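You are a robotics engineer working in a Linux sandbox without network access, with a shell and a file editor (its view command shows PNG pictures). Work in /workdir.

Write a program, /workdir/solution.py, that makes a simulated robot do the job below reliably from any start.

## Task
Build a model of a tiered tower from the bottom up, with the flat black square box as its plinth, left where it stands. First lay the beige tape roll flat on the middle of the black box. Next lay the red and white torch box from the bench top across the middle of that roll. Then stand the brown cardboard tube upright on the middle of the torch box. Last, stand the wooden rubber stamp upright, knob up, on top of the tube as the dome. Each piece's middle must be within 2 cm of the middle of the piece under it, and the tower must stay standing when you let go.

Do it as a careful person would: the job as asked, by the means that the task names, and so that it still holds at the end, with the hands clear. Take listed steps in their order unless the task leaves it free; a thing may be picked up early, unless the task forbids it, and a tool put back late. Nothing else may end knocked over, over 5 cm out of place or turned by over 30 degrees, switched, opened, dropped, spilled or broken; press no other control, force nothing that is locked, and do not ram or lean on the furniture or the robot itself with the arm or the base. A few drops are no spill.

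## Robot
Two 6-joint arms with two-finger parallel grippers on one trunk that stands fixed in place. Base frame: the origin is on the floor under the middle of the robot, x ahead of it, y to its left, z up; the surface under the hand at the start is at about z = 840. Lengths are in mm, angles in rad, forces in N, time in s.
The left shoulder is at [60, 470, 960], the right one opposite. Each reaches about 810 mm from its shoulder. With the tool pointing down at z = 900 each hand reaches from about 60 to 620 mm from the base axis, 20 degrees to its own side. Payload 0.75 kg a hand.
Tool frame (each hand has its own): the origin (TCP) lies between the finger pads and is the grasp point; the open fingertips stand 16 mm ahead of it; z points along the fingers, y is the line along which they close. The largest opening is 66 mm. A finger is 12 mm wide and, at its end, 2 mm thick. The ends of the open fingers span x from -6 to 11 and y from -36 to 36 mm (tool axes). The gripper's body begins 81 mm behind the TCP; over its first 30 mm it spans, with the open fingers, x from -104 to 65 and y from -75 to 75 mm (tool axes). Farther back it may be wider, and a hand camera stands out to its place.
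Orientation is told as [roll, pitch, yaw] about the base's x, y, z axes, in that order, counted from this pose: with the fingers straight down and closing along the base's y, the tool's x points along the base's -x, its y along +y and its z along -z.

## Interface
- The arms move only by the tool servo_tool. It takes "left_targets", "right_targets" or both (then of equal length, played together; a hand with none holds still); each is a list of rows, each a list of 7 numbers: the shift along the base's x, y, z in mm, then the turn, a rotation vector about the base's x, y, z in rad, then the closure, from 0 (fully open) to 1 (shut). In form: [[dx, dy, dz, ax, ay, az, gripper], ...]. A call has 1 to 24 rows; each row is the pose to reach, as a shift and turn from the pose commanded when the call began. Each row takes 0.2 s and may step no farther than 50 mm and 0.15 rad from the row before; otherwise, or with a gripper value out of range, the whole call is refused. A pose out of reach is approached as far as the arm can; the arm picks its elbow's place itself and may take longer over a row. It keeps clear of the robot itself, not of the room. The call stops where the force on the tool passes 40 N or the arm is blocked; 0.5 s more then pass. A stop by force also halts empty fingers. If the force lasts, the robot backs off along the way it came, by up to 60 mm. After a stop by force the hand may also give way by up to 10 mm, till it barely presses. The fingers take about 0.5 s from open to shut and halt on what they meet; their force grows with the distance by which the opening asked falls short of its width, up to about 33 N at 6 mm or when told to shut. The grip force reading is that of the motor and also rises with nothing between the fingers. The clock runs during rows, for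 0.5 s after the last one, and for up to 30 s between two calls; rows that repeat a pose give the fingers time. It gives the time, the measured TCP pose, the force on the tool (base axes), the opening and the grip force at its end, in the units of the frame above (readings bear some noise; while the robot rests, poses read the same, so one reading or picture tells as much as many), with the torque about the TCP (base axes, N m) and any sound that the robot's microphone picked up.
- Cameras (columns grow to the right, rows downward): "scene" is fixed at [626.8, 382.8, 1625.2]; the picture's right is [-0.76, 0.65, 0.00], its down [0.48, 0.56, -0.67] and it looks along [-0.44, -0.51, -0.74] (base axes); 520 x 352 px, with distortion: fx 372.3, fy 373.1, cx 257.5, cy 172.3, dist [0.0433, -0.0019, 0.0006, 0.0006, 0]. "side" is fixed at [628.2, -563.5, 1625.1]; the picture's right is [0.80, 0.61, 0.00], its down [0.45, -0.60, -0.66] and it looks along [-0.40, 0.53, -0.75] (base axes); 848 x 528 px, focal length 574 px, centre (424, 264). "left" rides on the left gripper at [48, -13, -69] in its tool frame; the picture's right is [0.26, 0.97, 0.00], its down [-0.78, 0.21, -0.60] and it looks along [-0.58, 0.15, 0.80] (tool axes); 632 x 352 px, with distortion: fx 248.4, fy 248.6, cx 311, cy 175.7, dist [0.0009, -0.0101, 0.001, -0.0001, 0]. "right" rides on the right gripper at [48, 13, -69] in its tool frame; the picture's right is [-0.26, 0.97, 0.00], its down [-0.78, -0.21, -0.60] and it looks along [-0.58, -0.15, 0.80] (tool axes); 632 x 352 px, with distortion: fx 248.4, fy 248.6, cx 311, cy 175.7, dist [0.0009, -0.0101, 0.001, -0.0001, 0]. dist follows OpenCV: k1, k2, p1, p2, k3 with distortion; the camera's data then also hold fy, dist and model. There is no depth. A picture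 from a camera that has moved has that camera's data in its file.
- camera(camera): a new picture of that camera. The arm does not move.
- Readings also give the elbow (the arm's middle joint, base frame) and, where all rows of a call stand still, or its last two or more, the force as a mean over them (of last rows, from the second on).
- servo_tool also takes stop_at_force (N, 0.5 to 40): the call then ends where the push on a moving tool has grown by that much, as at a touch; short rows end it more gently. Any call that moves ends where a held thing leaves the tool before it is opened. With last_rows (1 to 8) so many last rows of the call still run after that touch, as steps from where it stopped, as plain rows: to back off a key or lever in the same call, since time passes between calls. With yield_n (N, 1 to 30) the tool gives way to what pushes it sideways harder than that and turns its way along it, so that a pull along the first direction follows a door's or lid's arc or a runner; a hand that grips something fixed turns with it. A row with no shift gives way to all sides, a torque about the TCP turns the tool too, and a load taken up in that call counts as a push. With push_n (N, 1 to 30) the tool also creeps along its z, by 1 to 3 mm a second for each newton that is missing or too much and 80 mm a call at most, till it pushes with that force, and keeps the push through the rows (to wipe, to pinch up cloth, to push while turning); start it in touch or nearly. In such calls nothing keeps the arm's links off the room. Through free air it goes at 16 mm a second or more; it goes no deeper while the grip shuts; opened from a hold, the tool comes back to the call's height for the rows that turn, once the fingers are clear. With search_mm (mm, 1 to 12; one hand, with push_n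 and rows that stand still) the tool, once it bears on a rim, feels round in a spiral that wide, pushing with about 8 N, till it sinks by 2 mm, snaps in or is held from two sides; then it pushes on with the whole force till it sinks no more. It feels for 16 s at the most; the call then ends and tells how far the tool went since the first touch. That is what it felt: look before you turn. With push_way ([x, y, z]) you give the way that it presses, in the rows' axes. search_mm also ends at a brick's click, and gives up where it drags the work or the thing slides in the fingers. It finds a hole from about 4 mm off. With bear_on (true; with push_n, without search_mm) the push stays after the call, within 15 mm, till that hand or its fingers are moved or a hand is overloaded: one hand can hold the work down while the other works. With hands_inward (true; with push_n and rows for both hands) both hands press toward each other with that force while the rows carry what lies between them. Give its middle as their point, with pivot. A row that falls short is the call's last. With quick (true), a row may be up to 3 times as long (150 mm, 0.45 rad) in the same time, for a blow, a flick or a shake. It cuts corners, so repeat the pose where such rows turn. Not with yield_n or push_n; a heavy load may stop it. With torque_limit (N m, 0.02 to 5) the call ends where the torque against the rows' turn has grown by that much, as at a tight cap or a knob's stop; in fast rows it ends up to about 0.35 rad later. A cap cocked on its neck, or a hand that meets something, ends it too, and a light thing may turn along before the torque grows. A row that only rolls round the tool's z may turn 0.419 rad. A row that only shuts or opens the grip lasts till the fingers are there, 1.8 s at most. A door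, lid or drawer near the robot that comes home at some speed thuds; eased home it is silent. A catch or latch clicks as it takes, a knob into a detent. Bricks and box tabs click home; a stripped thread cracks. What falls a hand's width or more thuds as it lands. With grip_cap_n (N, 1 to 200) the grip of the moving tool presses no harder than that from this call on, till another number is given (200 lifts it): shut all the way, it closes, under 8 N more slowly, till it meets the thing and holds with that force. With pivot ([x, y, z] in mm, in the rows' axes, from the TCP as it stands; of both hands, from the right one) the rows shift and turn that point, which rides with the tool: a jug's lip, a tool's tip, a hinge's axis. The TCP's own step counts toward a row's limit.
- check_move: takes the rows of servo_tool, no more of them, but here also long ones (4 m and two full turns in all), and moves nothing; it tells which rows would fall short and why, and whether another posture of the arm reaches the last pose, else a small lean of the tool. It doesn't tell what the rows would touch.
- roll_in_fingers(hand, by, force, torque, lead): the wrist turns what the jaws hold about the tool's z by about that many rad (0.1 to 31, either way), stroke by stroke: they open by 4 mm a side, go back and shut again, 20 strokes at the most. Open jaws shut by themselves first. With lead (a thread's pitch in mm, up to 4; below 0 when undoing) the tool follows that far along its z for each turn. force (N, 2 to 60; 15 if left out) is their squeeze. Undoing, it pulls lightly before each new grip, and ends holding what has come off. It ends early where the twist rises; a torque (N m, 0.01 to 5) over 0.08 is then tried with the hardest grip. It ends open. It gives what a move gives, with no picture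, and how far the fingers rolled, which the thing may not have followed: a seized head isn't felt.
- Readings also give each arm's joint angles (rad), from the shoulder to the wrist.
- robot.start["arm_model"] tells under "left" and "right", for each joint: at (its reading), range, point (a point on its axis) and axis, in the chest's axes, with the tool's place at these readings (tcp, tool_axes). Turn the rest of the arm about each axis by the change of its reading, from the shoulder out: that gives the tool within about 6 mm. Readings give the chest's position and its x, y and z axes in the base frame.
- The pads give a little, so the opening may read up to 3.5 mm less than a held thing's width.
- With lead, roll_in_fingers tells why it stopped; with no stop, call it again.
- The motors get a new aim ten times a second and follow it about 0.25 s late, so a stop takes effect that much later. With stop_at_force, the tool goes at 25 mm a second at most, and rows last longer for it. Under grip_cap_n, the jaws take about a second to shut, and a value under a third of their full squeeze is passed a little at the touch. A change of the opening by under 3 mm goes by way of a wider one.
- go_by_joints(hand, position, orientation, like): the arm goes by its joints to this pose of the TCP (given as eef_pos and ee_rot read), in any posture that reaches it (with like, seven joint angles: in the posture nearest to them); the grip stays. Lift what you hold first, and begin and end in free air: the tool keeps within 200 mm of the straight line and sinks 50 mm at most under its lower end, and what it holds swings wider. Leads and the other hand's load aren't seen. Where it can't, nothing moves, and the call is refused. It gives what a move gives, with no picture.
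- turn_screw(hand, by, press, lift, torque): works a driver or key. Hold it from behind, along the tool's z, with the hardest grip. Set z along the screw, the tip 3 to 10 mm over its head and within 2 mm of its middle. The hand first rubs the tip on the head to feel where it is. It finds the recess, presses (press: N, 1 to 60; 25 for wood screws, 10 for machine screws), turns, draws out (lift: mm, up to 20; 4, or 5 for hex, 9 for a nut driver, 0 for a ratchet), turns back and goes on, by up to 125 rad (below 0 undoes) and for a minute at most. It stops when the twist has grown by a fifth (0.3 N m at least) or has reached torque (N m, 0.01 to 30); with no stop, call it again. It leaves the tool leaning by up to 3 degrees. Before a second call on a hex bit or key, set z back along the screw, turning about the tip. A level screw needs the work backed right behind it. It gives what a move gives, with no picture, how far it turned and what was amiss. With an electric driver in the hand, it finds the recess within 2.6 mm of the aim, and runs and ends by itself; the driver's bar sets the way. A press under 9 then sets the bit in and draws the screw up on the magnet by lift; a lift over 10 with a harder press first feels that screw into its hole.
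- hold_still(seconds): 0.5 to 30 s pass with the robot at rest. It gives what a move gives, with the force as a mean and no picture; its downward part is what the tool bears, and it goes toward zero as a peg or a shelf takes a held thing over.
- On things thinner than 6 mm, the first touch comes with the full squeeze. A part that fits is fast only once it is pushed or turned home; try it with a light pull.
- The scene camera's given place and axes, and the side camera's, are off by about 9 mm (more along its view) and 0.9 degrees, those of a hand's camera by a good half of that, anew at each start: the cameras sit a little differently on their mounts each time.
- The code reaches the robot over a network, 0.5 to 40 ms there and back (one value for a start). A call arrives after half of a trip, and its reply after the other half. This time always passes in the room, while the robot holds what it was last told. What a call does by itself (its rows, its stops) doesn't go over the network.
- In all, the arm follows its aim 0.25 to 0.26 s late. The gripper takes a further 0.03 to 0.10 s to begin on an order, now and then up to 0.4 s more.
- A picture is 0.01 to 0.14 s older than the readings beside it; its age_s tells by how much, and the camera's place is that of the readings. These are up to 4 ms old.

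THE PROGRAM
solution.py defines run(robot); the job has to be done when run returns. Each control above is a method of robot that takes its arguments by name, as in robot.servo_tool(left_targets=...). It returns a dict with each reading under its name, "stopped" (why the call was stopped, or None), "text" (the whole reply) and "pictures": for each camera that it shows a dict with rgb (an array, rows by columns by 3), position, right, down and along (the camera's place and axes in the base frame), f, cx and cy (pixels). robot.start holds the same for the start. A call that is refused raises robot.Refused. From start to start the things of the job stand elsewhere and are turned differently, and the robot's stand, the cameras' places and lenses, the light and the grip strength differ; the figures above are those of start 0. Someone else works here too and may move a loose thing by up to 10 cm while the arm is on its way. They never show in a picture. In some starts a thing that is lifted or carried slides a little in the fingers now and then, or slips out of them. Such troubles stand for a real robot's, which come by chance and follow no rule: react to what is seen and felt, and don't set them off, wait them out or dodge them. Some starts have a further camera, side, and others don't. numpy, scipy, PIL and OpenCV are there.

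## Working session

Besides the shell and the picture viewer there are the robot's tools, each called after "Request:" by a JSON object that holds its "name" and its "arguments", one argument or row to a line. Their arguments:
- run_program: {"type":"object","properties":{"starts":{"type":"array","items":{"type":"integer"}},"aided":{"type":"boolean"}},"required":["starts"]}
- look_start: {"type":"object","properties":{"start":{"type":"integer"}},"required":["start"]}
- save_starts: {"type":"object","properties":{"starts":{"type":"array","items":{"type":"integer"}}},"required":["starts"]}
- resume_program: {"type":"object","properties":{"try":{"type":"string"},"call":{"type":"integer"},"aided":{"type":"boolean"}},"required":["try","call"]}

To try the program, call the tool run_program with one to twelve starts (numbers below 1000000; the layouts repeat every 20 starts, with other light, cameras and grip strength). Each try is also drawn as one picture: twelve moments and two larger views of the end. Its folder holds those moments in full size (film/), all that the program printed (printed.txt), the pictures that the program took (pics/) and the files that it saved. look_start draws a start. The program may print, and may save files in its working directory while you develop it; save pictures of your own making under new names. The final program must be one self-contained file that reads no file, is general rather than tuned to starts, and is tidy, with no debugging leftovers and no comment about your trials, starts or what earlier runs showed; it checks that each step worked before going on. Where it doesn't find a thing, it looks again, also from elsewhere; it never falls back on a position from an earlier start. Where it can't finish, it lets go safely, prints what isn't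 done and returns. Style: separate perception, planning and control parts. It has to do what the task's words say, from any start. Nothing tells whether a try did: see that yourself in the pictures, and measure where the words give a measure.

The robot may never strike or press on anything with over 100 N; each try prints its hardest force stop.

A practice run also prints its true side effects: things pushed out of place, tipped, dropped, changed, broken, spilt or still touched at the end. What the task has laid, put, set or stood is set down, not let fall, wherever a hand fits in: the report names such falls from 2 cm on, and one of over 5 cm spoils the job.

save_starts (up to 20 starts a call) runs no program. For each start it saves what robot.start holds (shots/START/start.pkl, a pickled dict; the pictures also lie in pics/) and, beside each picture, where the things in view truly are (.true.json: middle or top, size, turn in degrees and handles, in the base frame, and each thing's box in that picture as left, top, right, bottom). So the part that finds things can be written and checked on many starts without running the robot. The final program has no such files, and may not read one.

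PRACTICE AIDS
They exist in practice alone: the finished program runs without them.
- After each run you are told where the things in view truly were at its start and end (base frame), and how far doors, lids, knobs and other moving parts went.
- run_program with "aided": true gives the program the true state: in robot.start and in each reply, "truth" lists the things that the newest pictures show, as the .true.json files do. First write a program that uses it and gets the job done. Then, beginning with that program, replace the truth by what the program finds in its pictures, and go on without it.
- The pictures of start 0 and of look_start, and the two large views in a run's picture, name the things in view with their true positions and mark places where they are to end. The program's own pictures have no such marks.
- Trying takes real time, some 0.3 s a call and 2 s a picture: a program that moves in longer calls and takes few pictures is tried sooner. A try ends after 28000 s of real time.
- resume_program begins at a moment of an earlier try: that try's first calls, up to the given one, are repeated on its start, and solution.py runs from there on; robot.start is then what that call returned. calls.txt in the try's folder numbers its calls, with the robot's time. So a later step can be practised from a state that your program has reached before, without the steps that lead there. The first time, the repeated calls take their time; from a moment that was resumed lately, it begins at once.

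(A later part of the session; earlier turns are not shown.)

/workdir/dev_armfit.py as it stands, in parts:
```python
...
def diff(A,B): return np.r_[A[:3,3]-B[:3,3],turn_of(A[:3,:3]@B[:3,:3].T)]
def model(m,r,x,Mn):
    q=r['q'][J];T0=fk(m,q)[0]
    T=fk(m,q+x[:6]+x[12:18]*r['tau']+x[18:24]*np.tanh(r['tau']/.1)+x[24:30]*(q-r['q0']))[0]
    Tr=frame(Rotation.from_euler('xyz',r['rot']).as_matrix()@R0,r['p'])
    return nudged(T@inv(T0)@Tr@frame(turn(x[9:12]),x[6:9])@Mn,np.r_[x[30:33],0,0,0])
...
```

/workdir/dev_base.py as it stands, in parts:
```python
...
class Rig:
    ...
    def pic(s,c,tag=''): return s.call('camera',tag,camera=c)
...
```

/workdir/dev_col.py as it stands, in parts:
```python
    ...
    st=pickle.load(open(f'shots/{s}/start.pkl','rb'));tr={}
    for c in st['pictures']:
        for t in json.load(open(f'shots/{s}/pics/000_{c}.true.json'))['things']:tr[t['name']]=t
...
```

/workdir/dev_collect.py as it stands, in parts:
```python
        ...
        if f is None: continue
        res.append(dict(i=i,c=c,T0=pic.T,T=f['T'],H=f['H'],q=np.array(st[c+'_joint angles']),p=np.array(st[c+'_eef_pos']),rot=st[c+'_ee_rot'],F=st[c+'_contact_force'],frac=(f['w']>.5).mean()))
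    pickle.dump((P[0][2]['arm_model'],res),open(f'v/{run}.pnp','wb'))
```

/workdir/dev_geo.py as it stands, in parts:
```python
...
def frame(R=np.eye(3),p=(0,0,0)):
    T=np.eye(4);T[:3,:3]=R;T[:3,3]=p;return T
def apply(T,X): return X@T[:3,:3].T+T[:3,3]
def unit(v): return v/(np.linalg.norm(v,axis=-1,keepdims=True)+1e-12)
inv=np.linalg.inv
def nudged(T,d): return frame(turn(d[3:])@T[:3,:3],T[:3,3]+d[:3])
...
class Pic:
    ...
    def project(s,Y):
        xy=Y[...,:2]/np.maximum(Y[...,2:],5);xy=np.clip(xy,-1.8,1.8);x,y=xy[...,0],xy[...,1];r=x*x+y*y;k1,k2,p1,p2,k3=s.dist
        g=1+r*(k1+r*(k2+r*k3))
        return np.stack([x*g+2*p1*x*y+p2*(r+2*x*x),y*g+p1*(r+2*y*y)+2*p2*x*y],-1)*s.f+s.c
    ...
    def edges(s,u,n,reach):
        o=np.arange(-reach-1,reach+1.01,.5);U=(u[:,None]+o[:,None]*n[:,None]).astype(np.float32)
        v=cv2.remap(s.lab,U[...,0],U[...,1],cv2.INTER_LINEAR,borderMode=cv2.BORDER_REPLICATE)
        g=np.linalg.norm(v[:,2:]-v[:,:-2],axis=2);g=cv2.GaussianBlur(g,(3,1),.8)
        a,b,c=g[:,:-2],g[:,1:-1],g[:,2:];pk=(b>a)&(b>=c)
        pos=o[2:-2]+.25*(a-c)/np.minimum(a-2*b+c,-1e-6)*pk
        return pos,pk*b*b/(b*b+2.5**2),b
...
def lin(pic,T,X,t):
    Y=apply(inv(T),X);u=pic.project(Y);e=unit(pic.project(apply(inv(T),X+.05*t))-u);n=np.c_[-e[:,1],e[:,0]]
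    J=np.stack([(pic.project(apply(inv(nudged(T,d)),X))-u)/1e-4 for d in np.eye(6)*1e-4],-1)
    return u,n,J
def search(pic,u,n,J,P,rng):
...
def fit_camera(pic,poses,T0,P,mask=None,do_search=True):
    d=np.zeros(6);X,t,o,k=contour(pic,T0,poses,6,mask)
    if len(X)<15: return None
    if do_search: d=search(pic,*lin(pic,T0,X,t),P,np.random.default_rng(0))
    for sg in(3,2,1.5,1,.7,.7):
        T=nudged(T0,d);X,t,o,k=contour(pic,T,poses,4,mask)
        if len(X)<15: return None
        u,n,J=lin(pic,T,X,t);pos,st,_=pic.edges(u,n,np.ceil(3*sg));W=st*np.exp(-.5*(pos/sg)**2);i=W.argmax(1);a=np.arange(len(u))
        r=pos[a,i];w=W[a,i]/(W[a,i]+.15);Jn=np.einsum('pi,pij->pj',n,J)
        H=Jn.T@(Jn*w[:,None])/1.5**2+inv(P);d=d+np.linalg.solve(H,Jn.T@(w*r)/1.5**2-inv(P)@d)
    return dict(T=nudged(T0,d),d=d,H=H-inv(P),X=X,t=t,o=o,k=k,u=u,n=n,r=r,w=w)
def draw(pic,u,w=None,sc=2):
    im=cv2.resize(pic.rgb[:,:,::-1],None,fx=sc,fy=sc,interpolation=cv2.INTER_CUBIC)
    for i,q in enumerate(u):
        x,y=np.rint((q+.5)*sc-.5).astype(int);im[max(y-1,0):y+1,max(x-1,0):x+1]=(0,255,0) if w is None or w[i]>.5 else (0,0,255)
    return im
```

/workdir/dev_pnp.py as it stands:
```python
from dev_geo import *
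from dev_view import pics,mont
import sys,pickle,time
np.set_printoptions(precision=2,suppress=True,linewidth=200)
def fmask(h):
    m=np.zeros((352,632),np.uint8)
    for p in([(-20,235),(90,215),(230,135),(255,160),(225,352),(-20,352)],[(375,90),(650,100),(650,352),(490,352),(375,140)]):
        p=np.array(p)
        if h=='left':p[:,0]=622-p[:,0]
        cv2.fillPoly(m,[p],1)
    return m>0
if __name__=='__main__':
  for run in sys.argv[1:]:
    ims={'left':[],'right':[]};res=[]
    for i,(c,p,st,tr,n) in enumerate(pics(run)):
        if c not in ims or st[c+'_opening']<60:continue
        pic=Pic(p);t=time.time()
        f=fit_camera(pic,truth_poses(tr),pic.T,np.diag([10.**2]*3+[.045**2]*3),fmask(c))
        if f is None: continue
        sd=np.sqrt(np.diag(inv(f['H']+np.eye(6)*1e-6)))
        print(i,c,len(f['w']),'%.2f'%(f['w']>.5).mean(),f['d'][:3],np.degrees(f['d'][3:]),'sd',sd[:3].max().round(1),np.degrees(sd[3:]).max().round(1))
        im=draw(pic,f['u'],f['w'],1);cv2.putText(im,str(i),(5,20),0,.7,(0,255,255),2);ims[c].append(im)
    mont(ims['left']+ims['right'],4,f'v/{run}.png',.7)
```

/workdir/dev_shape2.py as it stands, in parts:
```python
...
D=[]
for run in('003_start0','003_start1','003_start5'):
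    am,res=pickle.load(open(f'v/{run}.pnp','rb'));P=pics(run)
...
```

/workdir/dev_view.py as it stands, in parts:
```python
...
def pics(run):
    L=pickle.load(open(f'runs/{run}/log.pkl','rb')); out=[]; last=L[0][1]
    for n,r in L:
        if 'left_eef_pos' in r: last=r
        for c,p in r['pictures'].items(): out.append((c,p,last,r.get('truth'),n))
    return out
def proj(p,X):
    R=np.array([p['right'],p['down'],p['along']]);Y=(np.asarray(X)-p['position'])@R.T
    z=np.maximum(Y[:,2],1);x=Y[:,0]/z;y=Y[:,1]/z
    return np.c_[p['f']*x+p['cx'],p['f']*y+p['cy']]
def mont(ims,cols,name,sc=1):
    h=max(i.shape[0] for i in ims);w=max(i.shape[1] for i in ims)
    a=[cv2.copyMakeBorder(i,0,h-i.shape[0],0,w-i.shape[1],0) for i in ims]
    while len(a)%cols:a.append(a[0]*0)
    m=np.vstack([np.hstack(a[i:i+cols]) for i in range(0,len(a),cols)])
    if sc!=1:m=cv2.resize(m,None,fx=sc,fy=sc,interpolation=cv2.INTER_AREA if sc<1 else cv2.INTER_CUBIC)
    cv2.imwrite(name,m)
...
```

View /workdir/v/a.png

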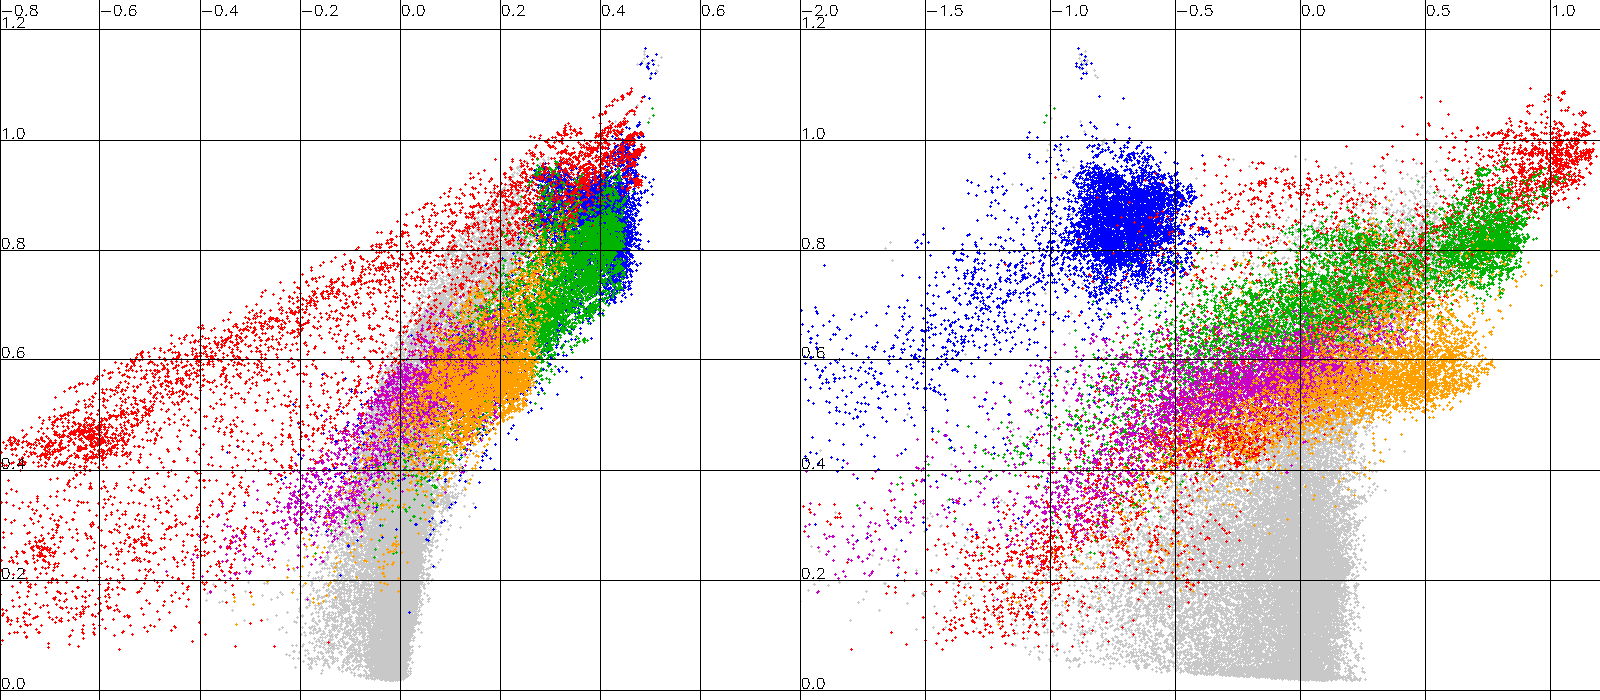

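```bash
cd /workdir
cat > dev_finger.py <<'E'
from dev_pnp import *
from scipy.optimize import least_squares
R0=np.diag([-1.,1,-1])
def tool(st,h): return frame(Rotation.from_euler('xyz',st[h+'_ee_rot']).as_matrix()@R0,st[h+'_eef_pos'])
P=pics('003_start1');pic=Pic(P[26][1]);M=inv(tool(P[26][2],'right'))@pic.T
print('mount over run',np.array([(inv(tool(st,c))@Pic(p).T)[:3,3] for c,p,st,_,_ in P if c=='right'])[::3].T)
obs=[(-1,66,(313,207),(327,232),(287,492),(130,318)),(1,66,(537,149),(540,183),(683,492),(790,175)),(-1,33,(363,194),(376,222),(343,492),(190,312)),(1,33,(478,164),(481,196),(598,492),(675,205))]
def lines(x):
    return [((x[0],0,x[1]),(x[2],0,x[3])),((x[2],0,x[3]),(x[4],0,-25)),((x[0],x[5],x[1]),(x[6],x[7],-20))]
def pts(x,sg,w,n=12):
    X=[];T=[]
    for a,b in lines(x):
        a=np.array(a);b=np.array(b);m=n if np.linalg.norm(a-b)>20 else n//2;t=np.linspace(.12,.9,m)[:,None];X.append(a+t*(b-a));T.append(np.tile(unit(b-a),(m,1)))
    return (np.vstack(X)+[0,w/2,0])*[1,sg,1],np.vstack(T)*[1,sg,1]
def f(x):
    Mi=inv(nudged(M,np.r_[x[8:11],0,0,0]));o=[]
    for sg,w,A,B,C,D in obs:
        pr=lambda p:(pic.project(apply(Mi,(np.array(p)+[0,w/2,0])*[1,sg,1]))+.5)*1.4
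        L=lines(x);o+=[*(pr(L[0][0])-A),*(pr(L[0][1])-B)]
        for l,Q in((L[1],C),(L[2],D)):
            a,b=pr(l[0]),pr(l[1]);e=unit(b-a);o.append(e[0]*(Q[1]-a[1])-e[1]*(Q[0]-a[0]))
    return np.r_[o,x[8:11]*.2,x[1]-16,x[0]+x[2],x[5]-1.5]
s=least_squares(f,np.r_[6,16,-6,16,-15,1.5,15,15,0,0,0.]);x=s.x[:8];print(s.x,s.cost)
D=[]
for k in range(20):
    st=pickle.load(open(f'shots/{k}/start.pkl','rb'))
    for h in('left','right'): p=Pic(st['pictures'][h]);D.append(dict(pics=[(p,st[h+'_opening'])],M=inv(tool(st,h))@p.T,h=h))
for run in('003_start0','003_start1','003_start5'):
    P=pics(run)
    for h,I in(('right',(16,19,23,24,25,27,32)),('left',(4,8,11,12,13))):
        D.append(dict(pics=[(Pic(P[i][1]),P[i][2][h+'_opening']) for i in I],M=inv(tool(P[I[0]][2],h))@Pic(P[I[0]][1]).T,h=h))
PM=np.diag([5.5**2]*3+[.01**2]*3)
def both(x,w): a,b=pts(x,1,w),pts(x,-1,w);return np.vstack([a[0],b[0]]),np.vstack([a[1],b[1]])
for d in D:
    best=[]
    for p,w in d['pics']:
        u,n,J=lin(p,d['M'],*both(x,w));best.append(search(p,u,n,J,PM,np.random.default_rng(0)))
    d['d']=np.median(best,0)
for sg in(4,3,3,2,2,1.5,1.5,1,1,1):
    A=np.eye(8)/5**2;b=np.zeros(8);fr=[]
    for d in D:
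        T=nudged(d['M'],d['d']);Jc=[];Js=[];R=[];W=[]
        for p,w in d['pics']:
            X,t=both(x,w);u,n,J=lin(p,T,X,t);pos,st,_=p.edges(u,n,np.ceil(3*sg));Wt=st*np.exp(-.5*(pos/sg)**2);i=Wt.argmax(1);a=np.arange(len(u))
            R.append(pos[a,i]);W.append(Wt[a,i]/(Wt[a,i]+.15));Jc.append(np.einsum('pi,pij->pj',n,J))
            Js.append(np.stack([((p.project(apply(inv(T),both(x+e*.1,w)[0]))-u)*n).sum(1)/.1 for e in np.eye(8)],1))
        Jc,Js,r,w=np.vstack(Jc),np.vstack(Js),np.concatenate(R),np.concatenate(W);d['fr']=(w>.5).mean();w=w/4*(d['fr']>.55 or sg>2)
        Hc=Jc.T@(Jc*w[:,None])+inv(PM);B=Js.T@(Jc*w[:,None]);g=Jc.T@(w*r)-inv(PM)@d['d'];d['s']=Hc,B,g
        A+=Js.T@(Js*w[:,None])-B@np.linalg.solve(Hc,B.T);b+=Js.T@(w*r)-B@np.linalg.solve(Hc,g)
    dx=np.linalg.solve(A,b);x=x+dx
    for d in D: Hc,B,g=d['s'];d['d']=d['d']+np.linalg.solve(Hc,g-B.T@dx)
print(x);print(np.array([d['fr'] for d in D]))
for h in('left','right'):
    E=np.array([d['d'] for d in D[:40] if d['h']==h and d['fr']>.55]);print(h,len(E),E.mean(0),E.std(0))
for d in D[40:]:print(d['h'],d['d'][:3],np.degrees(d['d'][3:]))
ims=[]
for d in(D[0],D[7],D[40],D[43]):
    p,w=d['pics'][-2 if len(d['pics'])>1 else 0];ims.append(draw(p,p.project(apply(inv(nudged(d['M'],d['d'])),both(x,w)[0])),None,2)[100:600,150:1100])
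mont(ims,2,'v/a.png',.8)
E
time python3 dev_finger.py
```

```text
bash:  1636 Killed                     python3 dev_finger.py

real	6m12.534s
user	0m29.268s
sys	3m9.335s
```

View /workdir/v/a.png

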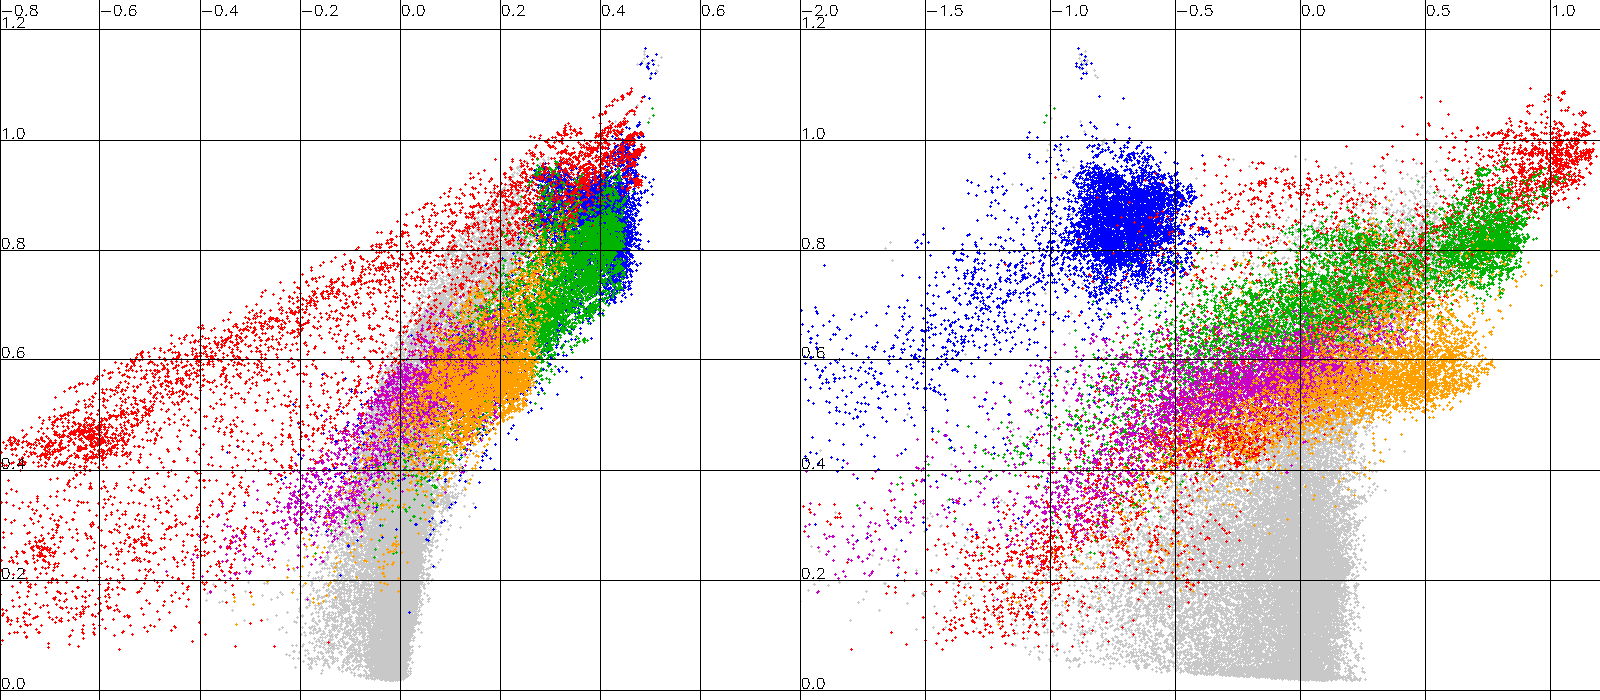

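```bash
cd /workdir; sed -i 's/best.append(search(p,u,n,J,PM,np.random.default_rng(0)))/best.append(search(p,u,n,J,PM,np.random.default_rng(0)));p._maps=None/' dev_finger.py; time python3 -u dev_finger.py
```

```text
mount over run [[ 47.72  47.32  47.3   47.11  47.58  47.34]
 [ 13.46  13.01  13.21  13.35  13.39  13.46]
 [-69.73 -69.81 -69.42 -69.58 -69.28 -69.58]]
[  4.99  15.94  -4.93  16.44 -13.46   1.73   8.85  23.14  -2.98   0.37  -2.5 ] 1018.8925995156442
[10.19 15.41 -0.53 15.48 -7.76 -1.26 18.47 10.09]
[1.   0.9  0.98 0.85 0.63 0.83 0.98 0.88 1.   0.83 1.   0.77 1.   0.93 1.   0.95 0.2  0.95 0.93 0.9  0.97 0.77 0.98 1.   0.98 0.8  1.   0.92 0.93 0.85 0.95 0.87 0.98 0.82 1.   0.78 1.   0.83 1.
 0.88 0.95 0.97 0.95 1.   0.95 0.97]
left 19 [-0.01  1.42 -1.42  0.01  0.   -0.  ] [3.42 2.87 4.49 0.   0.   0.  ]
right 20 [-0.5  -1.88  1.89 -0.01 -0.    0.  ] [3.58 2.24 4.46 0.   0.   0.01]
right [ 2.07 -4.29 -3.1 ] [-0.91  0.31 -0.23]
left [-2.44  4.6  -3.52] [ 0.82 -0.05  0.29]
right [ 2.47 -0.67 -7.22] [-1.79  0.27 -0.1 ]
left [-0.54  0.5   3.59] [1.49 0.01 0.3 ]
right [ 5.36 -1.38 -1.07] [-1.81  0.7   0.45]
left [3.22 1.22 0.58] [ 1.   -0.07  0.41]
real	0m54.874s
user	0m50.128s
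sys	0m4.690s
```

View /workdir/v/a.png

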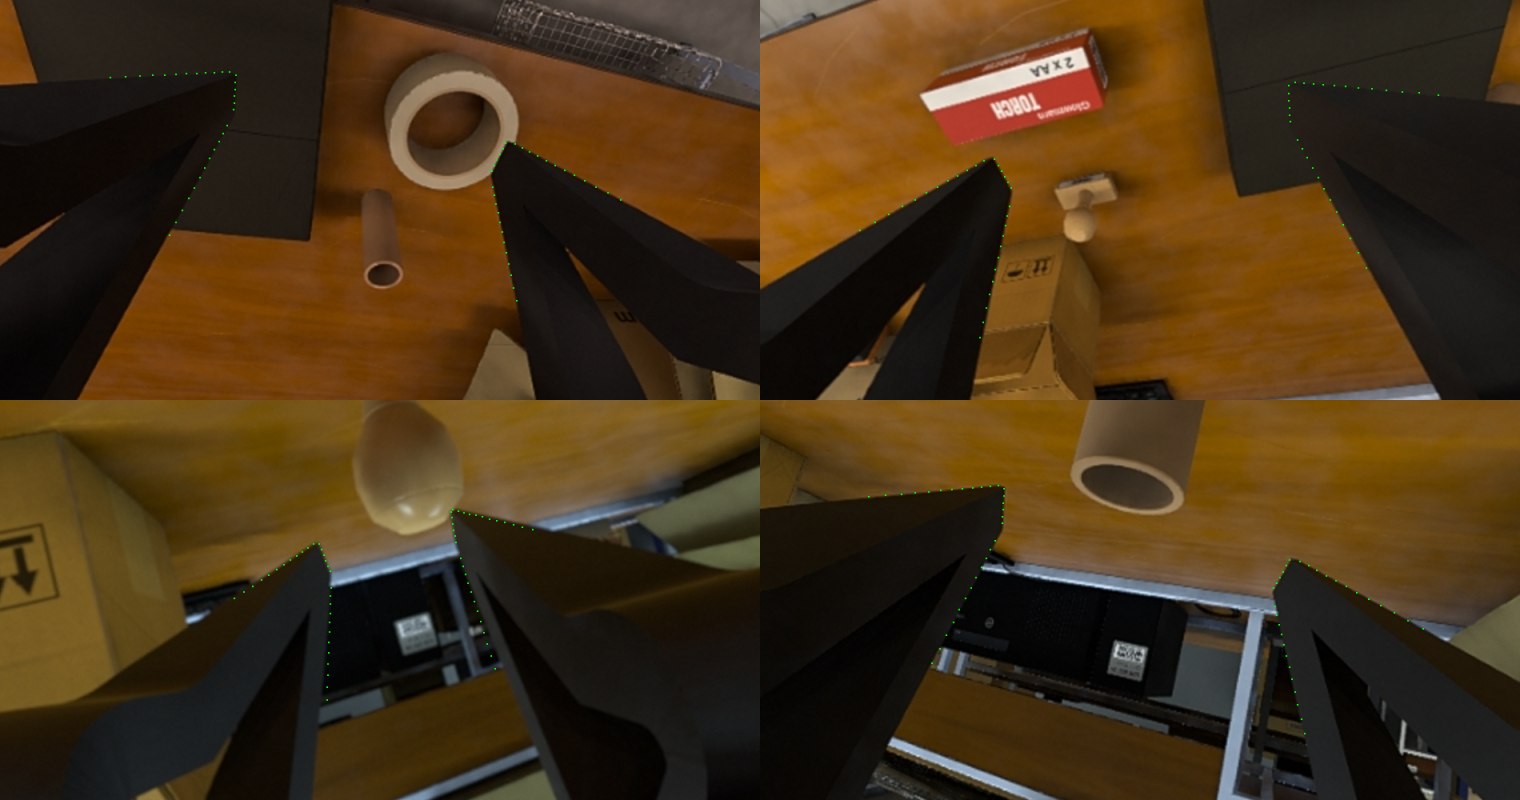

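```bash
cd /workdir; python3 - <<'E'
s=open('dev_finger.py').read()
s=s.replace("return [((x[0],0,x[1]),(x[2],0,x[3])),((x[2],0,x[3]),(x[4],0,-25)),((x[0],x[5],x[1]),(x[6],x[7],-20))]",
"return [((x[0],x[8],x[1]),(x[2],x[9],x[3])),((x[2],x[9],x[3]),(x[4],x[10],-25)),((x[0],x[5],x[1]),(x[6],x[7],-20))]")
a=s.index("def f(x):");b=s.index("D=[]")
s=s[:a]+"x=np.array([10.19,15.41,-.53,15.48,-7.76,-1.26,18.47,10.09,0,0,0])\n"+s[b:]
s=s.replace("np.eye(8)","np.eye(11)").replace("np.zeros(8)","np.zeros(11)").replace("for sg in(4,3,3,2,2,1.5,1.5,1,1,1)","for sg in(3,2,2,1.5,1.5,1,1,1,1,1,1,1,1)").replace("E.mean(0),E.std(0)","E.mean(0)*[1,1,1,57,57,57],E.std(0)*[1,1,1,57,57,57]")
open('dev_finger.py','w').write(s)
E
python3 -u dev_finger.py
```

```text
mount over run [[ 47.72  47.32  47.3   47.11  47.58  47.34]
 [ 13.46  13.01  13.21  13.35  13.39  13.46]
 [-69.73 -69.81 -69.42 -69.58 -69.28 -69.58]]
[  9.5   14.67   0.02  14.11 -14.14   1.8   16.59  16.24  -0.04  -0.28   3.59]
[0.98 0.97 1.   0.87 1.   0.9  0.98 0.92 1.   0.73 1.   0.88 1.   0.93 1.   0.95 1.   0.97 1.   0.93 1.   0.88 0.98 1.   1.   0.93 1.   0.97 1.   0.87 0.97 0.9  1.   0.83 1.   0.87 1.   0.82 1.
 0.87 0.98 0.98 0.98 0.99 0.99 0.98]
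left 20 [-0.21  0.69 -1.07  0.05  0.02 -0.1 ] [4.08 2.94 5.32 0.13 0.08 0.22]
right 20 [-0.39 -1.17  1.65  0.08 -0.05 -0.06] [3.81 2.42 4.79 0.19 0.14 0.41]
right [ 2.61 -2.31 -3.34] [0.12 0.09 0.04]
left [-2.42  2.56 -4.06] [-0.24 -0.04  0.02]
right [ 2.65  2.41 -7.23] [-0.22  0.17  0.3 ]
left [-0.63 -1.95  3.45] [ 0.13  0.08 -0.05]
right [ 6.05  1.41 -0.77] [-0.34  0.39  0.84]
left [ 3.68 -0.86  0.46] [-0.13 -0.22  0.18]
```

```bash
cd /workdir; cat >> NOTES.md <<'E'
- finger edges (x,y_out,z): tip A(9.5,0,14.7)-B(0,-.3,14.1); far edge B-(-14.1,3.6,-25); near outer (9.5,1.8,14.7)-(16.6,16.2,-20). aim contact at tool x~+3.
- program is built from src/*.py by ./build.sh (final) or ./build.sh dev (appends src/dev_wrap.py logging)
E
cat > src/10_geometry.py <<'E'
"""Builds a tiered tower on the black box: tape roll, torch box, cardboard tube, rubber stamp.

Perception fits the known shapes of the pieces to the edges in the pictures. The same fit
calibrates the arms and the cameras, whose readings are a few degrees off. Planning chooses a
hand, a grip and a route that are in reach and clear. Control moves the soft joints there.
Lengths are in mm, angles in rad, poses are 4 x 4 matrices.
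"""
import itertools
from dataclasses import dataclass

import cv2
import numpy as np
from numpy.linalg import inv, norm
from scipy.ndimage import gaussian_filter1d
from scipy.spatial import ConvexHull
from scipy.spatial.transform import Rotation

HANDS = ("left", "right")
BENCH_Z = 840.0
UP = np.array([0.0, 0.0, 1.0])


class Trouble(Exception):
    """A step did not go as it should; the job takes stock and tries again."""


# ======================================================================================
# Geometry
# ======================================================================================

def turn(vector):
    return cv2.Rodrigues(np.asarray(vector, float))[0]


def turn_of(matrix):
    return cv2.Rodrigues(np.ascontiguousarray(matrix))[0].ravel()


def frame(rotation=np.eye(3), position=(0, 0, 0)):
    pose = np.eye(4)
    pose[:3, :3], pose[:3, 3] = rotation, position
    return pose


def frame_of_axes(axes, position):
    """The pose whose x, y and z axes come nearest to the three given ones."""
    u, _, v = np.linalg.svd(np.transpose(axes))
    return frame(u @ v, position)


def apply(pose, points):
    return np.asarray(points) @ pose[:3, :3].T + pose[:3, 3]


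def unit(vectors):
    return vectors / (norm(vectors, axis=-1, keepdims=True) + 1e-12)


def shifted(pose, shift):
    return frame(pose[:3, :3], pose[:3, 3] + shift)


def nudged(pose, step):
    """The pose shifted by step[:3] and turned about its own origin by step[3:]."""
    return frame(turn(step[3:]) @ pose[:3, :3], pose[:3, 3] + step[:3])


def step_between(start, end):
    return np.r_[end[:3, 3] - start[:3, 3], turn_of(end[:3, :3] @ start[:3, :3].T)]


def lean_of(pose):
    return np.arccos(np.clip(pose[2, 2], -1, 1))


def levelled(pose, position):
    """The upright pose at that position that is turned most nearly like the given one."""
    axis = unit(np.cross(pose[:3, 2], UP))
    return frame(turn(axis * lean_of(pose)) @ pose[:3, :3], position)


def facing(heading, tilt):
    """A tool that closes level and leans from straight down by tilt, toward heading."""
    return turn(heading * UP) @ turn([0, -tilt, 0]) @ np.diag([-1.0, 1.0, -1.0])


def corners(xs, ys, zs):
    return np.array(list(itertools.product(xs, ys, zs)), float)


def circle(radius, z, count):
    angles = np.arange(count) * 2 * np.pi / count
    return np.c_[radius * np.cos(angles), radius * np.sin(angles), np.full(count, z)]


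def stacked(parts):
    """Joins (points, tangents) pairs."""
    if not parts:
        return np.zeros((0, 3)), np.zeros((0, 3))
    return np.vstack([p for p, _ in parts]), np.vstack([t for _, t in parts])


def along_line(start, end, spacing):
    """Evenly spaced points within a straight edge, with its direction."""
    start, end = np.asarray(start, float), np.asarray(end, float)
    count = max(2, int(norm(end - start) / spacing))
    shares = (np.arange(count)[:, None] + 0.5) / count
    return start + shares * (end - start), np.tile(unit(end - start), (count, 1))


class Convex:
    """A convex solid. Every solid tells how far points are from it and which ones it hides."""

    def __init__(self, vertices):
        self.vertices = np.asarray(vertices, float)
        planes = np.unique(ConvexHull(self.vertices).equations.round(6), axis=0)
        self.normals, self.offsets = planes[:, :3], planes[:, 3]

    def distance(self, points):
        return (points @ self.normals.T + self.offsets).max(1)

    def hides(self, eye, points, margin):
        outside = self.normals @ eye + self.offsets - margin
        rate = (points - eye) @ self.normals.T
        rate[abs(rate) < 1e-9] = 1e-9
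        crossing = -outside / rate
        enters = np.where(rate < 0, crossing, 0).max(1, initial=0)
        leaves = np.where(rate > 0, crossing, 1).min(1, initial=1)
        return enters < leaves


class Block(Convex):
    """A box around the z axis. Its outline is the edges of the faces turned to the eye."""

    def __init__(self, length, width, bottom, top):
        self.half = np.array([length, width, top - bottom]) / 2
        self.middle = UP * (top + bottom) / 2
        super().__init__(corners(*[(-1, 1)] * 3) * self.half + self.middle)

    def distance(self, points):
        beyond = abs(points - self.middle) - self.half
        return norm(np.maximum(beyond, 0), axis=1) + np.minimum(beyond.max(1), 0)

    def outline(self, eye, spacing):
        edges = []
        for axis, signs in itertools.product(range(3), corners([0], (-1, 1), (-1, 1))):
            side = np.roll(signs, axis)
            if ((eye - self.middle) * side > self.half).any():
                centre = self.middle + side * self.half
                half = np.eye(3)[axis] * (self.half[axis] - 1.5)
                edges.append(along_line(centre - half, centre + half, spacing))
        return stacked(edges)


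class Ring:
    """A hollow cylinder that stands on z = 0."""

    def __init__(self, outer, inner, height):
        self.outer, self.inner, self.height = outer, inner, height

    def distance(self, points):
        radius = norm(points[:, :2], axis=1)
        beyond = np.c_[np.maximum(radius - self.outer, self.inner - radius),
                       abs(points[:, 2] - self.height / 2) - self.height / 2]
        return norm(np.maximum(beyond, 0), axis=1) + np.minimum(beyond.max(1), 0)

    def hides(self, eye, points, margin):
        rays = points - eye

        def within(radius):
            a, b = (rays[:, :2] ** 2).sum(1) + 1e-12, rays[:, :2] @ eye[:2]
            root = np.sqrt(np.maximum(b * b - a * (eye[:2] @ eye[:2] - radius ** 2), 0))
            return (-b - root) / a, (-b + root) / a

        rise = np.where(abs(rays[:, 2]) < 1e-9, 1e-9, rays[:, 2])
        ends = (np.array([[-margin], [self.height + margin]]) - eye[2]) / rise
        wall, bore = within(self.outer + margin), within(self.inner - margin)
        enters = np.maximum(np.maximum(ends.min(0), wall[0]), 0)
        leaves = np.minimum(np.minimum(ends.max(0), wall[1]), 1)
        return (enters < leaves) & ((enters < bore[0]) | (leaves > bore[1]))

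    def outline(self, eye, spacing):
        edges = []
        for radius, z in itertools.product((self.outer, self.inner), (0, self.height)):
            rim = circle(radius, z, max(12, int(2 * np.pi * radius / spacing)))
            edges.append((rim, unit(np.cross(UP, rim))))
        reach = norm(eye[:2])
        for side in (-1, 1) if reach > self.outer else ():
            angle = np.arctan2(eye[1], eye[0]) + side * np.arccos(self.outer / reach)
            foot = self.outer * np.array([np.cos(angle), np.sin(angle), 0])
            edges.append(along_line(foot, foot + UP * self.height, spacing))
        return stacked(edges)


class Lathe:
    """A solid turned about the z axis, given by (height, radius) pairs."""

    def __init__(self, profile):
        self.profile = np.array(profile, float).T
        arc = np.r_[0, np.cumsum(norm(np.diff(self.profile), axis=0))]
        self.z, self.r = (np.interp(np.linspace(0, arc[-1], 80), arc, c) for c in self.profile)
        self.normal_r = np.maximum(gaussian_filter1d(np.gradient(self.z), 2), 1e-3)
        self.normal_z = -gaussian_filter1d(np.gradient(self.r), 2)

    def distance(self, points):
        z = np.clip(points[..., 2], self.z[0], self.z[-1])
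        sideways = norm(points[..., :2], axis=-1) - np.interp(z, *self.profile)
        beyond = abs(points[..., 2] - z)
        return np.where(beyond > 0, np.hypot(np.maximum(sideways, 0), beyond), sideways)

    def hides(self, eye, points, margin):
        rays = points - eye
        lengths = norm(rays, axis=1)[:, None]
        nearest = rays @ (UP * self.z.mean() - eye)[:, None] / lengths
        shares = np.clip((nearest + np.linspace(-35, 35, 24)) / lengths, 0, 1)
        return (self.distance(eye + shares[..., None] * rays[:, None]) < margin).any(1)

    def outline(self, eye, spacing):
        cosine = ((self.r - (eye[2] - self.z) * self.normal_z / self.normal_r)
                  / (norm(eye[:2]) + 1e-6))
        grazed = abs(cosine) < 1
        edges = []
        for side in (-1, 1) if grazed.sum() > 2 else ():
            angle = np.arctan2(eye[1], eye[0]) + side * np.arccos(cosine[grazed])
            outward = np.c_[np.cos(angle), np.sin(angle)]
            points = np.c_[outward * self.r[grazed, None], self.z[grazed]]
            normals = np.c_[outward * self.normal_r[grazed, None], self.normal_z[grazed]]
            arc = np.r_[0, np.cumsum(norm(np.diff(points, axis=0), axis=1))]
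            keep = np.unique(np.searchsorted(arc, np.arange(0, arc[-1], spacing)))
            edges.append((points[keep], unit(np.cross(normals, eye - points))[keep]))
        return stacked(edges)


E
cat > src/20_models.py <<'E'
# ======================================================================================
# Models of the pieces and of the robot
# ======================================================================================

@dataclass(eq=False)
class Piece:
    """A piece of the tower. Its frame is at the middle of its foot, with z up."""
    name: str
    solids: list
    height: float
    body: np.ndarray       # points inside it
    colours: list          # ranges of (hue, paleness, lightness), see Picture.likeness
    symmetry: int          # it looks the same so many times in a turn about z; 0 if round
    toppled: tuple = ()    # its poses on a surface at z = 0 when it has fallen over

    def distance(self, pose, points):
        local = apply(inv(pose), points)
        return np.min([solid.distance(local) for solid in self.solids], axis=0)

    def middle(self, pose):
        return apply(pose, UP * self.height / 2)

    def top(self, pose):
        return apply(pose, UP * self.height)


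def lying(axis, angle, foot_height, length):
    rotation = turn(np.array(axis) * angle)
    return frame(rotation, UP * foot_height - rotation[:, 2] * [1, 1, 0] * length / 2)


PLINTH = Piece(
    "black box", [Block(199, 219, 0, 49.5)], 50,
    corners(np.linspace(-88, 88, 5), np.linspace(-98, 98, 5), [46]),
    [((0.18, 0.6), (0.5, 1.05), (-4, -0.3))], 2)
ROLL = Piece(
    "tape roll", [Ring(52.5, 38, 47.5)], 48,
    np.vstack([circle(45, 45, 16), circle(45, 20, 8)]),
    [((0.18, 0.55), (0.58, 1.0), (-0.45, 1.2))], 0,
    (lying((0, 1, 0), np.pi / 2, 52.5, 48),))
TORCH = Piece(
    "torch box", [Block(140, 50, 0, 50)], 50,
    corners(np.linspace(-60, 60, 5), (-17, 0, 17), (18, 44)),
    [((-3, -0.25), (0.05, 0.85), (-2.2, 0.3)), ((0.15, 0.6), (0.85, 1.2), (0.6, 1.6))], 2,
    (lying((0, 1, 0), np.pi / 2, 70, 50),))
TUBE = Piece(
    "cardboard tube", [Ring(16.5, 13.1, 104)], 104,
    np.vstack([circle(10, z, 4) for z in np.linspace(10, 96, 6)]),
    [((-0.15, 0.24), (0.4, 0.75), (-1.1, 0.5))], 0,
    (lying((0, 1, 0), np.pi / 2, 16.5, 104),))
STAMP = Piece(
    "rubber stamp",
    [Block(61, 30.5, 2.3, 15.1),
     Lathe([(15.5, 8.2), (28, 7.1), (37, 7.1), (45, 9.7), (53, 14.5), (61, 15.8), (70, 14.6),
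            (77.5, 7.3), (78, 0)])], 78,
    np.vstack([corners((-24, -8, 8, 24), (-9, 9), [12]), circle(9, 56, 5), circle(9, 68, 5),
               corners([0], [0], (26, 38, 48))]),
    [((-0.02, 0.32), (0.42, 0.75), (-0.5, 0.9))], 2,
    (lying((1, 0, 0), np.pi / 2, 15.8, 78), lying((0, 1, 0), 1.89, 34, 78)))
TOWER = (PLINTH, ROLL, TORCH, TUBE, STAMP)

FULL_OPENING = 66.0
# One finger in the tool's axes, with y counted outward from its inner face.
FINGER_EDGES = (((9.5, 0, 14.7), (0, -0.3, 14.1)),
                ((-1, 0, 11.3), (-13, 3.3, -22)),
                ((10, 2.8, 12.3), (15.9, 14.8, -16.5)))
FINGER_PARTS = (np.vstack([corners((-0.5, 10), (0, 2.3), [15]),
                           corners((-15, 18.5), (2, 19), [-27])]),
                np.vstack([corners((-14, 18), (2, 19), [-22]),
                           corners((-22, 31), (2, 40), (-38, -81))]))
FINGERS = {side: [Convex(part * [1, side, 1]) for part in FINGER_PARTS] for side in (-1, 1)}
HAND_BODY = (Convex(corners((-30, 40), (-75, 75), (-111, -81))),
             Convex(corners((-104, -30), (-32, 32), (-135, -81))),
             Convex(corners((-38, 38), (-36, 36), (-225, -111))))
CAMERA_HOUSING = Convex(corners((42, 66), (-30, 30), (-111, -66)))
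LINK = Convex(corners((-35, 35), (-35, 35), (-20, 320)))


def hand_parts(opening):
    """The hand's convex parts, each with its pose in the tool frame."""
    fingers = [(part, frame(position=(0, side * opening / 2, 0)))
               for side in (-1, 1) for part in FINGERS[side]]
    return fingers + [(part, np.eye(4)) for part in HAND_BODY]


class Kinematics:
    """Poses from joint angles and back, for an arm whose last three axes meet in a point."""
    JOINTS = [0, 1, 3, 4, 5, 6]
    WRIST_BEND = 4

    def __init__(self, model, chest):
        pick = self.JOINTS
        self.axes = unit(np.array(model["axis"])[pick]) @ chest[:3, :3].T
        self.points = apply(chest, np.array(model["point"])[pick])
        self.limits = np.array(model["range"])[pick]
        self.tool = chest @ frame_of_axes(model["tool_axes"], model["tcp"])
        self.zero = np.array(model["at"])[pick]
        straight = self.zero * [1, 1, 1, 0, 0, 0]
        self.tool, self.axes, self.points = self.chain(straight)
        self.zero = straight
        self.shoulder, self.elbow, self.wrist = self.points[[1, 2, 4]]
        self.wrist_in_tool = apply(inv(self.tool), self.wrist)
        self.upper_arm = norm(self.elbow - self.shoulder)
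        self.forearm = norm(self.wrist - self.elbow)

    def chain(self, joints):
        """The tool's pose, and every joint's axis and a point on it."""
        motion, axes, points = np.eye(4), [], []
        for axis, point, angle in zip(self.axes, self.points, joints - self.zero):
            axes.append(motion[:3, :3] @ axis)
            points.append(apply(motion, point))
            rotation = turn(axis * angle)
            motion = motion @ frame(rotation, point - rotation @ point)
        return motion @ self.tool, np.array(axes), np.array(points)

    def pose(self, joints):
        return self.chain(joints)[0]

    def heading(self, point):
        return np.arctan2(point[1] - self.shoulder[1], point[0] - self.shoulder[0])

    def slack(self, pose):
        """How much farther the wrist could stretch at this pose."""
        stretch = norm(apply(pose, self.wrist_in_tool) - self.shoulder)
        return self.upper_arm + self.forearm - stretch

    def joints(self, pose):
        """The posture with the elbow up and the wrist bent forward, or None."""
        def angle_about(axis, start, end):
            start, end = start - axis * (axis @ start), end - axis * (axis @ end)
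            return np.arctan2(np.linalg.det([axis, start, end]), start @ end)

        if self.slack(pose) < 1:
            return None
        a, b = self.upper_arm, self.forearm
        goal = apply(pose, self.wrist_in_tool) - self.shoulder
        upper, lower = self.elbow - self.shoulder, self.wrist - self.elbow
        swing = angle_about(self.axes[0], upper + lower, goal)
        bent = angle_about(self.axes[2], upper, lower)
        bend = np.arccos(np.clip((goal @ goal - a * a - b * b) / (2 * a * b), -1, 1))
        elbow = np.sign(bent) * bend - bent
        swung, folded = turn(self.axes[0] * swing), turn(self.axes[2] * elbow)
        lift = angle_about(self.axes[1], upper + folded @ lower, swung.T @ goal)
        rest = (swung @ turn(self.axes[1] * lift) @ folded).T @ pose[:3, :3] @ self.tool[:3, :3].T
        roll_axis, bend_axis, spin_axis = self.axes[3:]
        pointing = rest @ spin_axis
        wrist = np.arccos(np.clip(pointing @ spin_axis, -1, 1))
        roll = angle_about(roll_axis, turn(bend_axis * wrist) @ spin_axis, pointing)
        rest = (turn(roll_axis * roll) @ turn(bend_axis * wrist)).T @ rest
        spin = angle_about(spin_axis, bend_axis, rest @ bend_axis)
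        joints = self.zero + [swing, lift, elbow, roll, wrist, spin]
        if (joints < self.limits[:, 0] + 0.08).any() or (joints > self.limits[:, 1] - 0.08).any():
            return None
        return joints

    def links(self, joints):
        """The poses of the upper arm and of the forearm, with z along them."""
        _, axes, points = self.chain(joints)
        poses = []
        for start, end in (points[[1, 2]], points[[2, 4]]):
            along = unit(end - start)
            poses.append(frame_of_axes([np.cross(axes[1], along), axes[1], along], start))
        return poses


@dataclass
class Reading:
    """What the motors of one arm tell."""
    pose: np.ndarray
    joints: np.ndarray
    opening: float

    @classmethod
    def of(cls, reply, hand):
        rotation = Rotation.from_euler("xyz", reply[hand + "_ee_rot"]).as_matrix()
        return cls(frame(rotation @ facing(0, 0), reply[hand + "_eef_pos"]),
                   np.array(reply[hand + "_joint angles"])[Kinematics.JOINTS],
                   reply[hand + "_opening"])


E
cat > src/30_perception.py <<'E'
# ======================================================================================
# Perception
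# ======================================================================================

class Picture:
    """One picture with its lens, its edges and its colours."""
    DIRECTIONS = 12
    SPREADS = (5, 2.5, 1)      # px that an edge is smeared over, from coarse to fine
    FAINT = 2.5                # Lab units a pixel at which an edge counts half

    def __init__(self, camera, data):
        self.camera = camera
        self.focal = np.array([data["f"], data.get("fy", data["f"])])
        self.centre = np.array([data["cx"], data["cy"]])
        self.distortion = data.get("dist", np.zeros(5))
        self.pose = frame_of_axes([data["right"], data["down"], data["along"]], data["position"])
        self.rgb = np.asarray(data["rgb"], np.float32)
        self.size = np.array(self.rgb.shape[1::-1])
        self.lab = cv2.GaussianBlur(cv2.cvtColor(self.rgb / 255, cv2.COLOR_RGB2Lab), (0, 0), 0.7)
        self.bench_colour = None
        self._maps, self._likeness = None, {}

    def project(self, pose, points):
        """Pixels and depths of points, for the camera at that pose."""
        local = (points - pose[:3, 3]) @ pose[:3, :3]
        depth = local[..., 2]
        x, y = (np.clip(local[..., i] / np.maximum(depth, 5), -1.8, 1.8) for i in (0, 1))
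        k1, k2, p1, p2, k3 = self.distortion
        r = x * x + y * y
        radial = 1 + r * (k1 + r * (k2 + r * k3))
        bent = np.stack([x * radial + 2 * p1 * x * y + p2 * (r + 2 * x * x),
                         y * radial + 2 * p2 * x * y + p1 * (r + 2 * y * y)], -1)
        return bent * self.focal + self.centre, depth

    def shows(self, pixels, depth):
        return (depth > 20) & (pixels > 3).all(-1) & (pixels < self.size - 4).all(-1)

    def index(self, pixels):
        """Rows and columns of the nearest pixels."""
        whole = np.clip(np.rint(pixels).astype(int), 0, self.size - 1)
        return whole[..., 1], whole[..., 0]

    def edge_evidence(self, level, pixels, normals):
        """From 0 to 1: whether there is an edge with that normal near each pixel."""
        if self._maps is None:
            self._maps = self._edge_maps()
        angle = np.arctan2(normals[..., 1], normals[..., 0])
        direction = np.rint(angle * self.DIRECTIONS / np.pi).astype(int) % self.DIRECTIONS
        return self._maps[level][(direction, *self.index(pixels))] / 255

    def _edge_maps(self):
        dx, dy = cv2.Sobel(self.lab, -1, 1, 0) / 8, cv2.Sobel(self.lab, -1, 0, 1) / 8
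        xx, xy, yy = (cv2.transform(p, np.ones((1, 3))) for p in (dx * dx, dx * dy, dy * dy))
        maps = [[] for _ in self.SPREADS]
        for angle in np.arange(self.DIRECTIONS) * np.pi / self.DIRECTIONS:
            c, s = float(np.cos(angle)), float(np.sin(angle))
            across = np.maximum(c * c * xx + 2 * c * s * xy + s * s * yy, 0)
            along = np.maximum(xx + yy - across, 0)
            sharp = (255 * self._worth(np.sqrt(across), np.sqrt(along))).astype(np.uint8)
            for level, spread in zip(maps, self.SPREADS):
                disc = cv2.getStructuringElement(cv2.MORPH_ELLIPSE, (int(spread) * 2 + 1,) * 2)
                wide = cv2.dilate(sharp, disc) if spread > 1 else sharp
                level.append(cv2.GaussianBlur(wide, (0, 0), 0.6 * spread))
        return np.array(maps)

    def _worth(self, across, along):
        power = np.maximum(across - 1.2 * along, 0) ** 2
        return power / (power + self.FAINT ** 2)

    def nearest_edges(self, pixels, normals, spread):
        """How far along each normal the likeliest edge lies, and the trust in it (0 to 1)."""
        reach = np.ceil(3 * spread.max()) + 1
        offsets = np.arange(-reach, reach + 0.1, 0.5)

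        def profile(aside):
            start = pixels + aside * normals[:, ::-1] * [-1, 1]
            at = (start[:, None] + offsets[:, None] * normals[:, None]).astype(np.float32)
            return cv2.remap(self.lab, at[..., 0], at[..., 1], cv2.INTER_LINEAR,
                             borderMode=cv2.BORDER_REPLICATE)

        left, middle, right = profile(-1), profile(0), profile(1)
        colours = (left + 2 * middle + right) / 4
        slope = cv2.GaussianBlur(norm(colours[:, 2:] - colours[:, :-2], axis=2), (3, 1), 0.8)
        before, here, after = slope[:, :-2], slope[:, 1:-1], slope[:, 2:]
        peak = (here > before) & (here >= after)
        curve = np.minimum(before - 2 * here + after, -1e-6)
        places = offsets[2:-2] + 0.25 * peak * (before - after) / curve
        worth = peak * self._worth(here, 0.7 * norm(right - left, axis=2)[:, 2:-2] / 2)
        worth *= np.exp(-0.5 * (places / spread[:, None]) ** 2)
        best = np.arange(len(pixels)), worth.argmax(1)
        return places[best], worth[best] / (worth[best] + 0.15)

    def wood_colour(self):
        """The typical colour of the orange bench top, or None if too little of it shows."""
        red, green, blue = cv2.blur(self.rgb, (5, 5)).reshape(-1, 3).T
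        wood = (red > 50) & (blue < 0.3 * red) & (green > 0.35 * red) & (green < 0.8 * red)
        return np.median(self.rgb.reshape(-1, 3)[wood], axis=0) if wood.mean() > 0.03 else None

    def likeness(self, piece):
        """From 0 to 1: how well each pixel's colour, told from the bench's, suits the piece."""
        if piece not in self._likeness:
            red, green, blue = cv2.split(cv2.GaussianBlur(self.rgb, (0, 0), 0.8) + 2)
            bench_red, bench_green, _ = self.bench_colour + 2
            features = (np.log(green / red * bench_red / bench_green),
                        blue / np.sqrt(red * green), np.log(green / bench_green))
            self._likeness[piece] = np.max([np.prod([
                np.clip(np.minimum(value - low, high - value) / soft + 0.7, 0, 1)
                for value, (low, high), soft in zip(features, ranges, (0.12, 0.12, 0.4))], axis=0)
                for ranges in piece.colours], axis=0)
        return self._likeness[piece]


class Belief:
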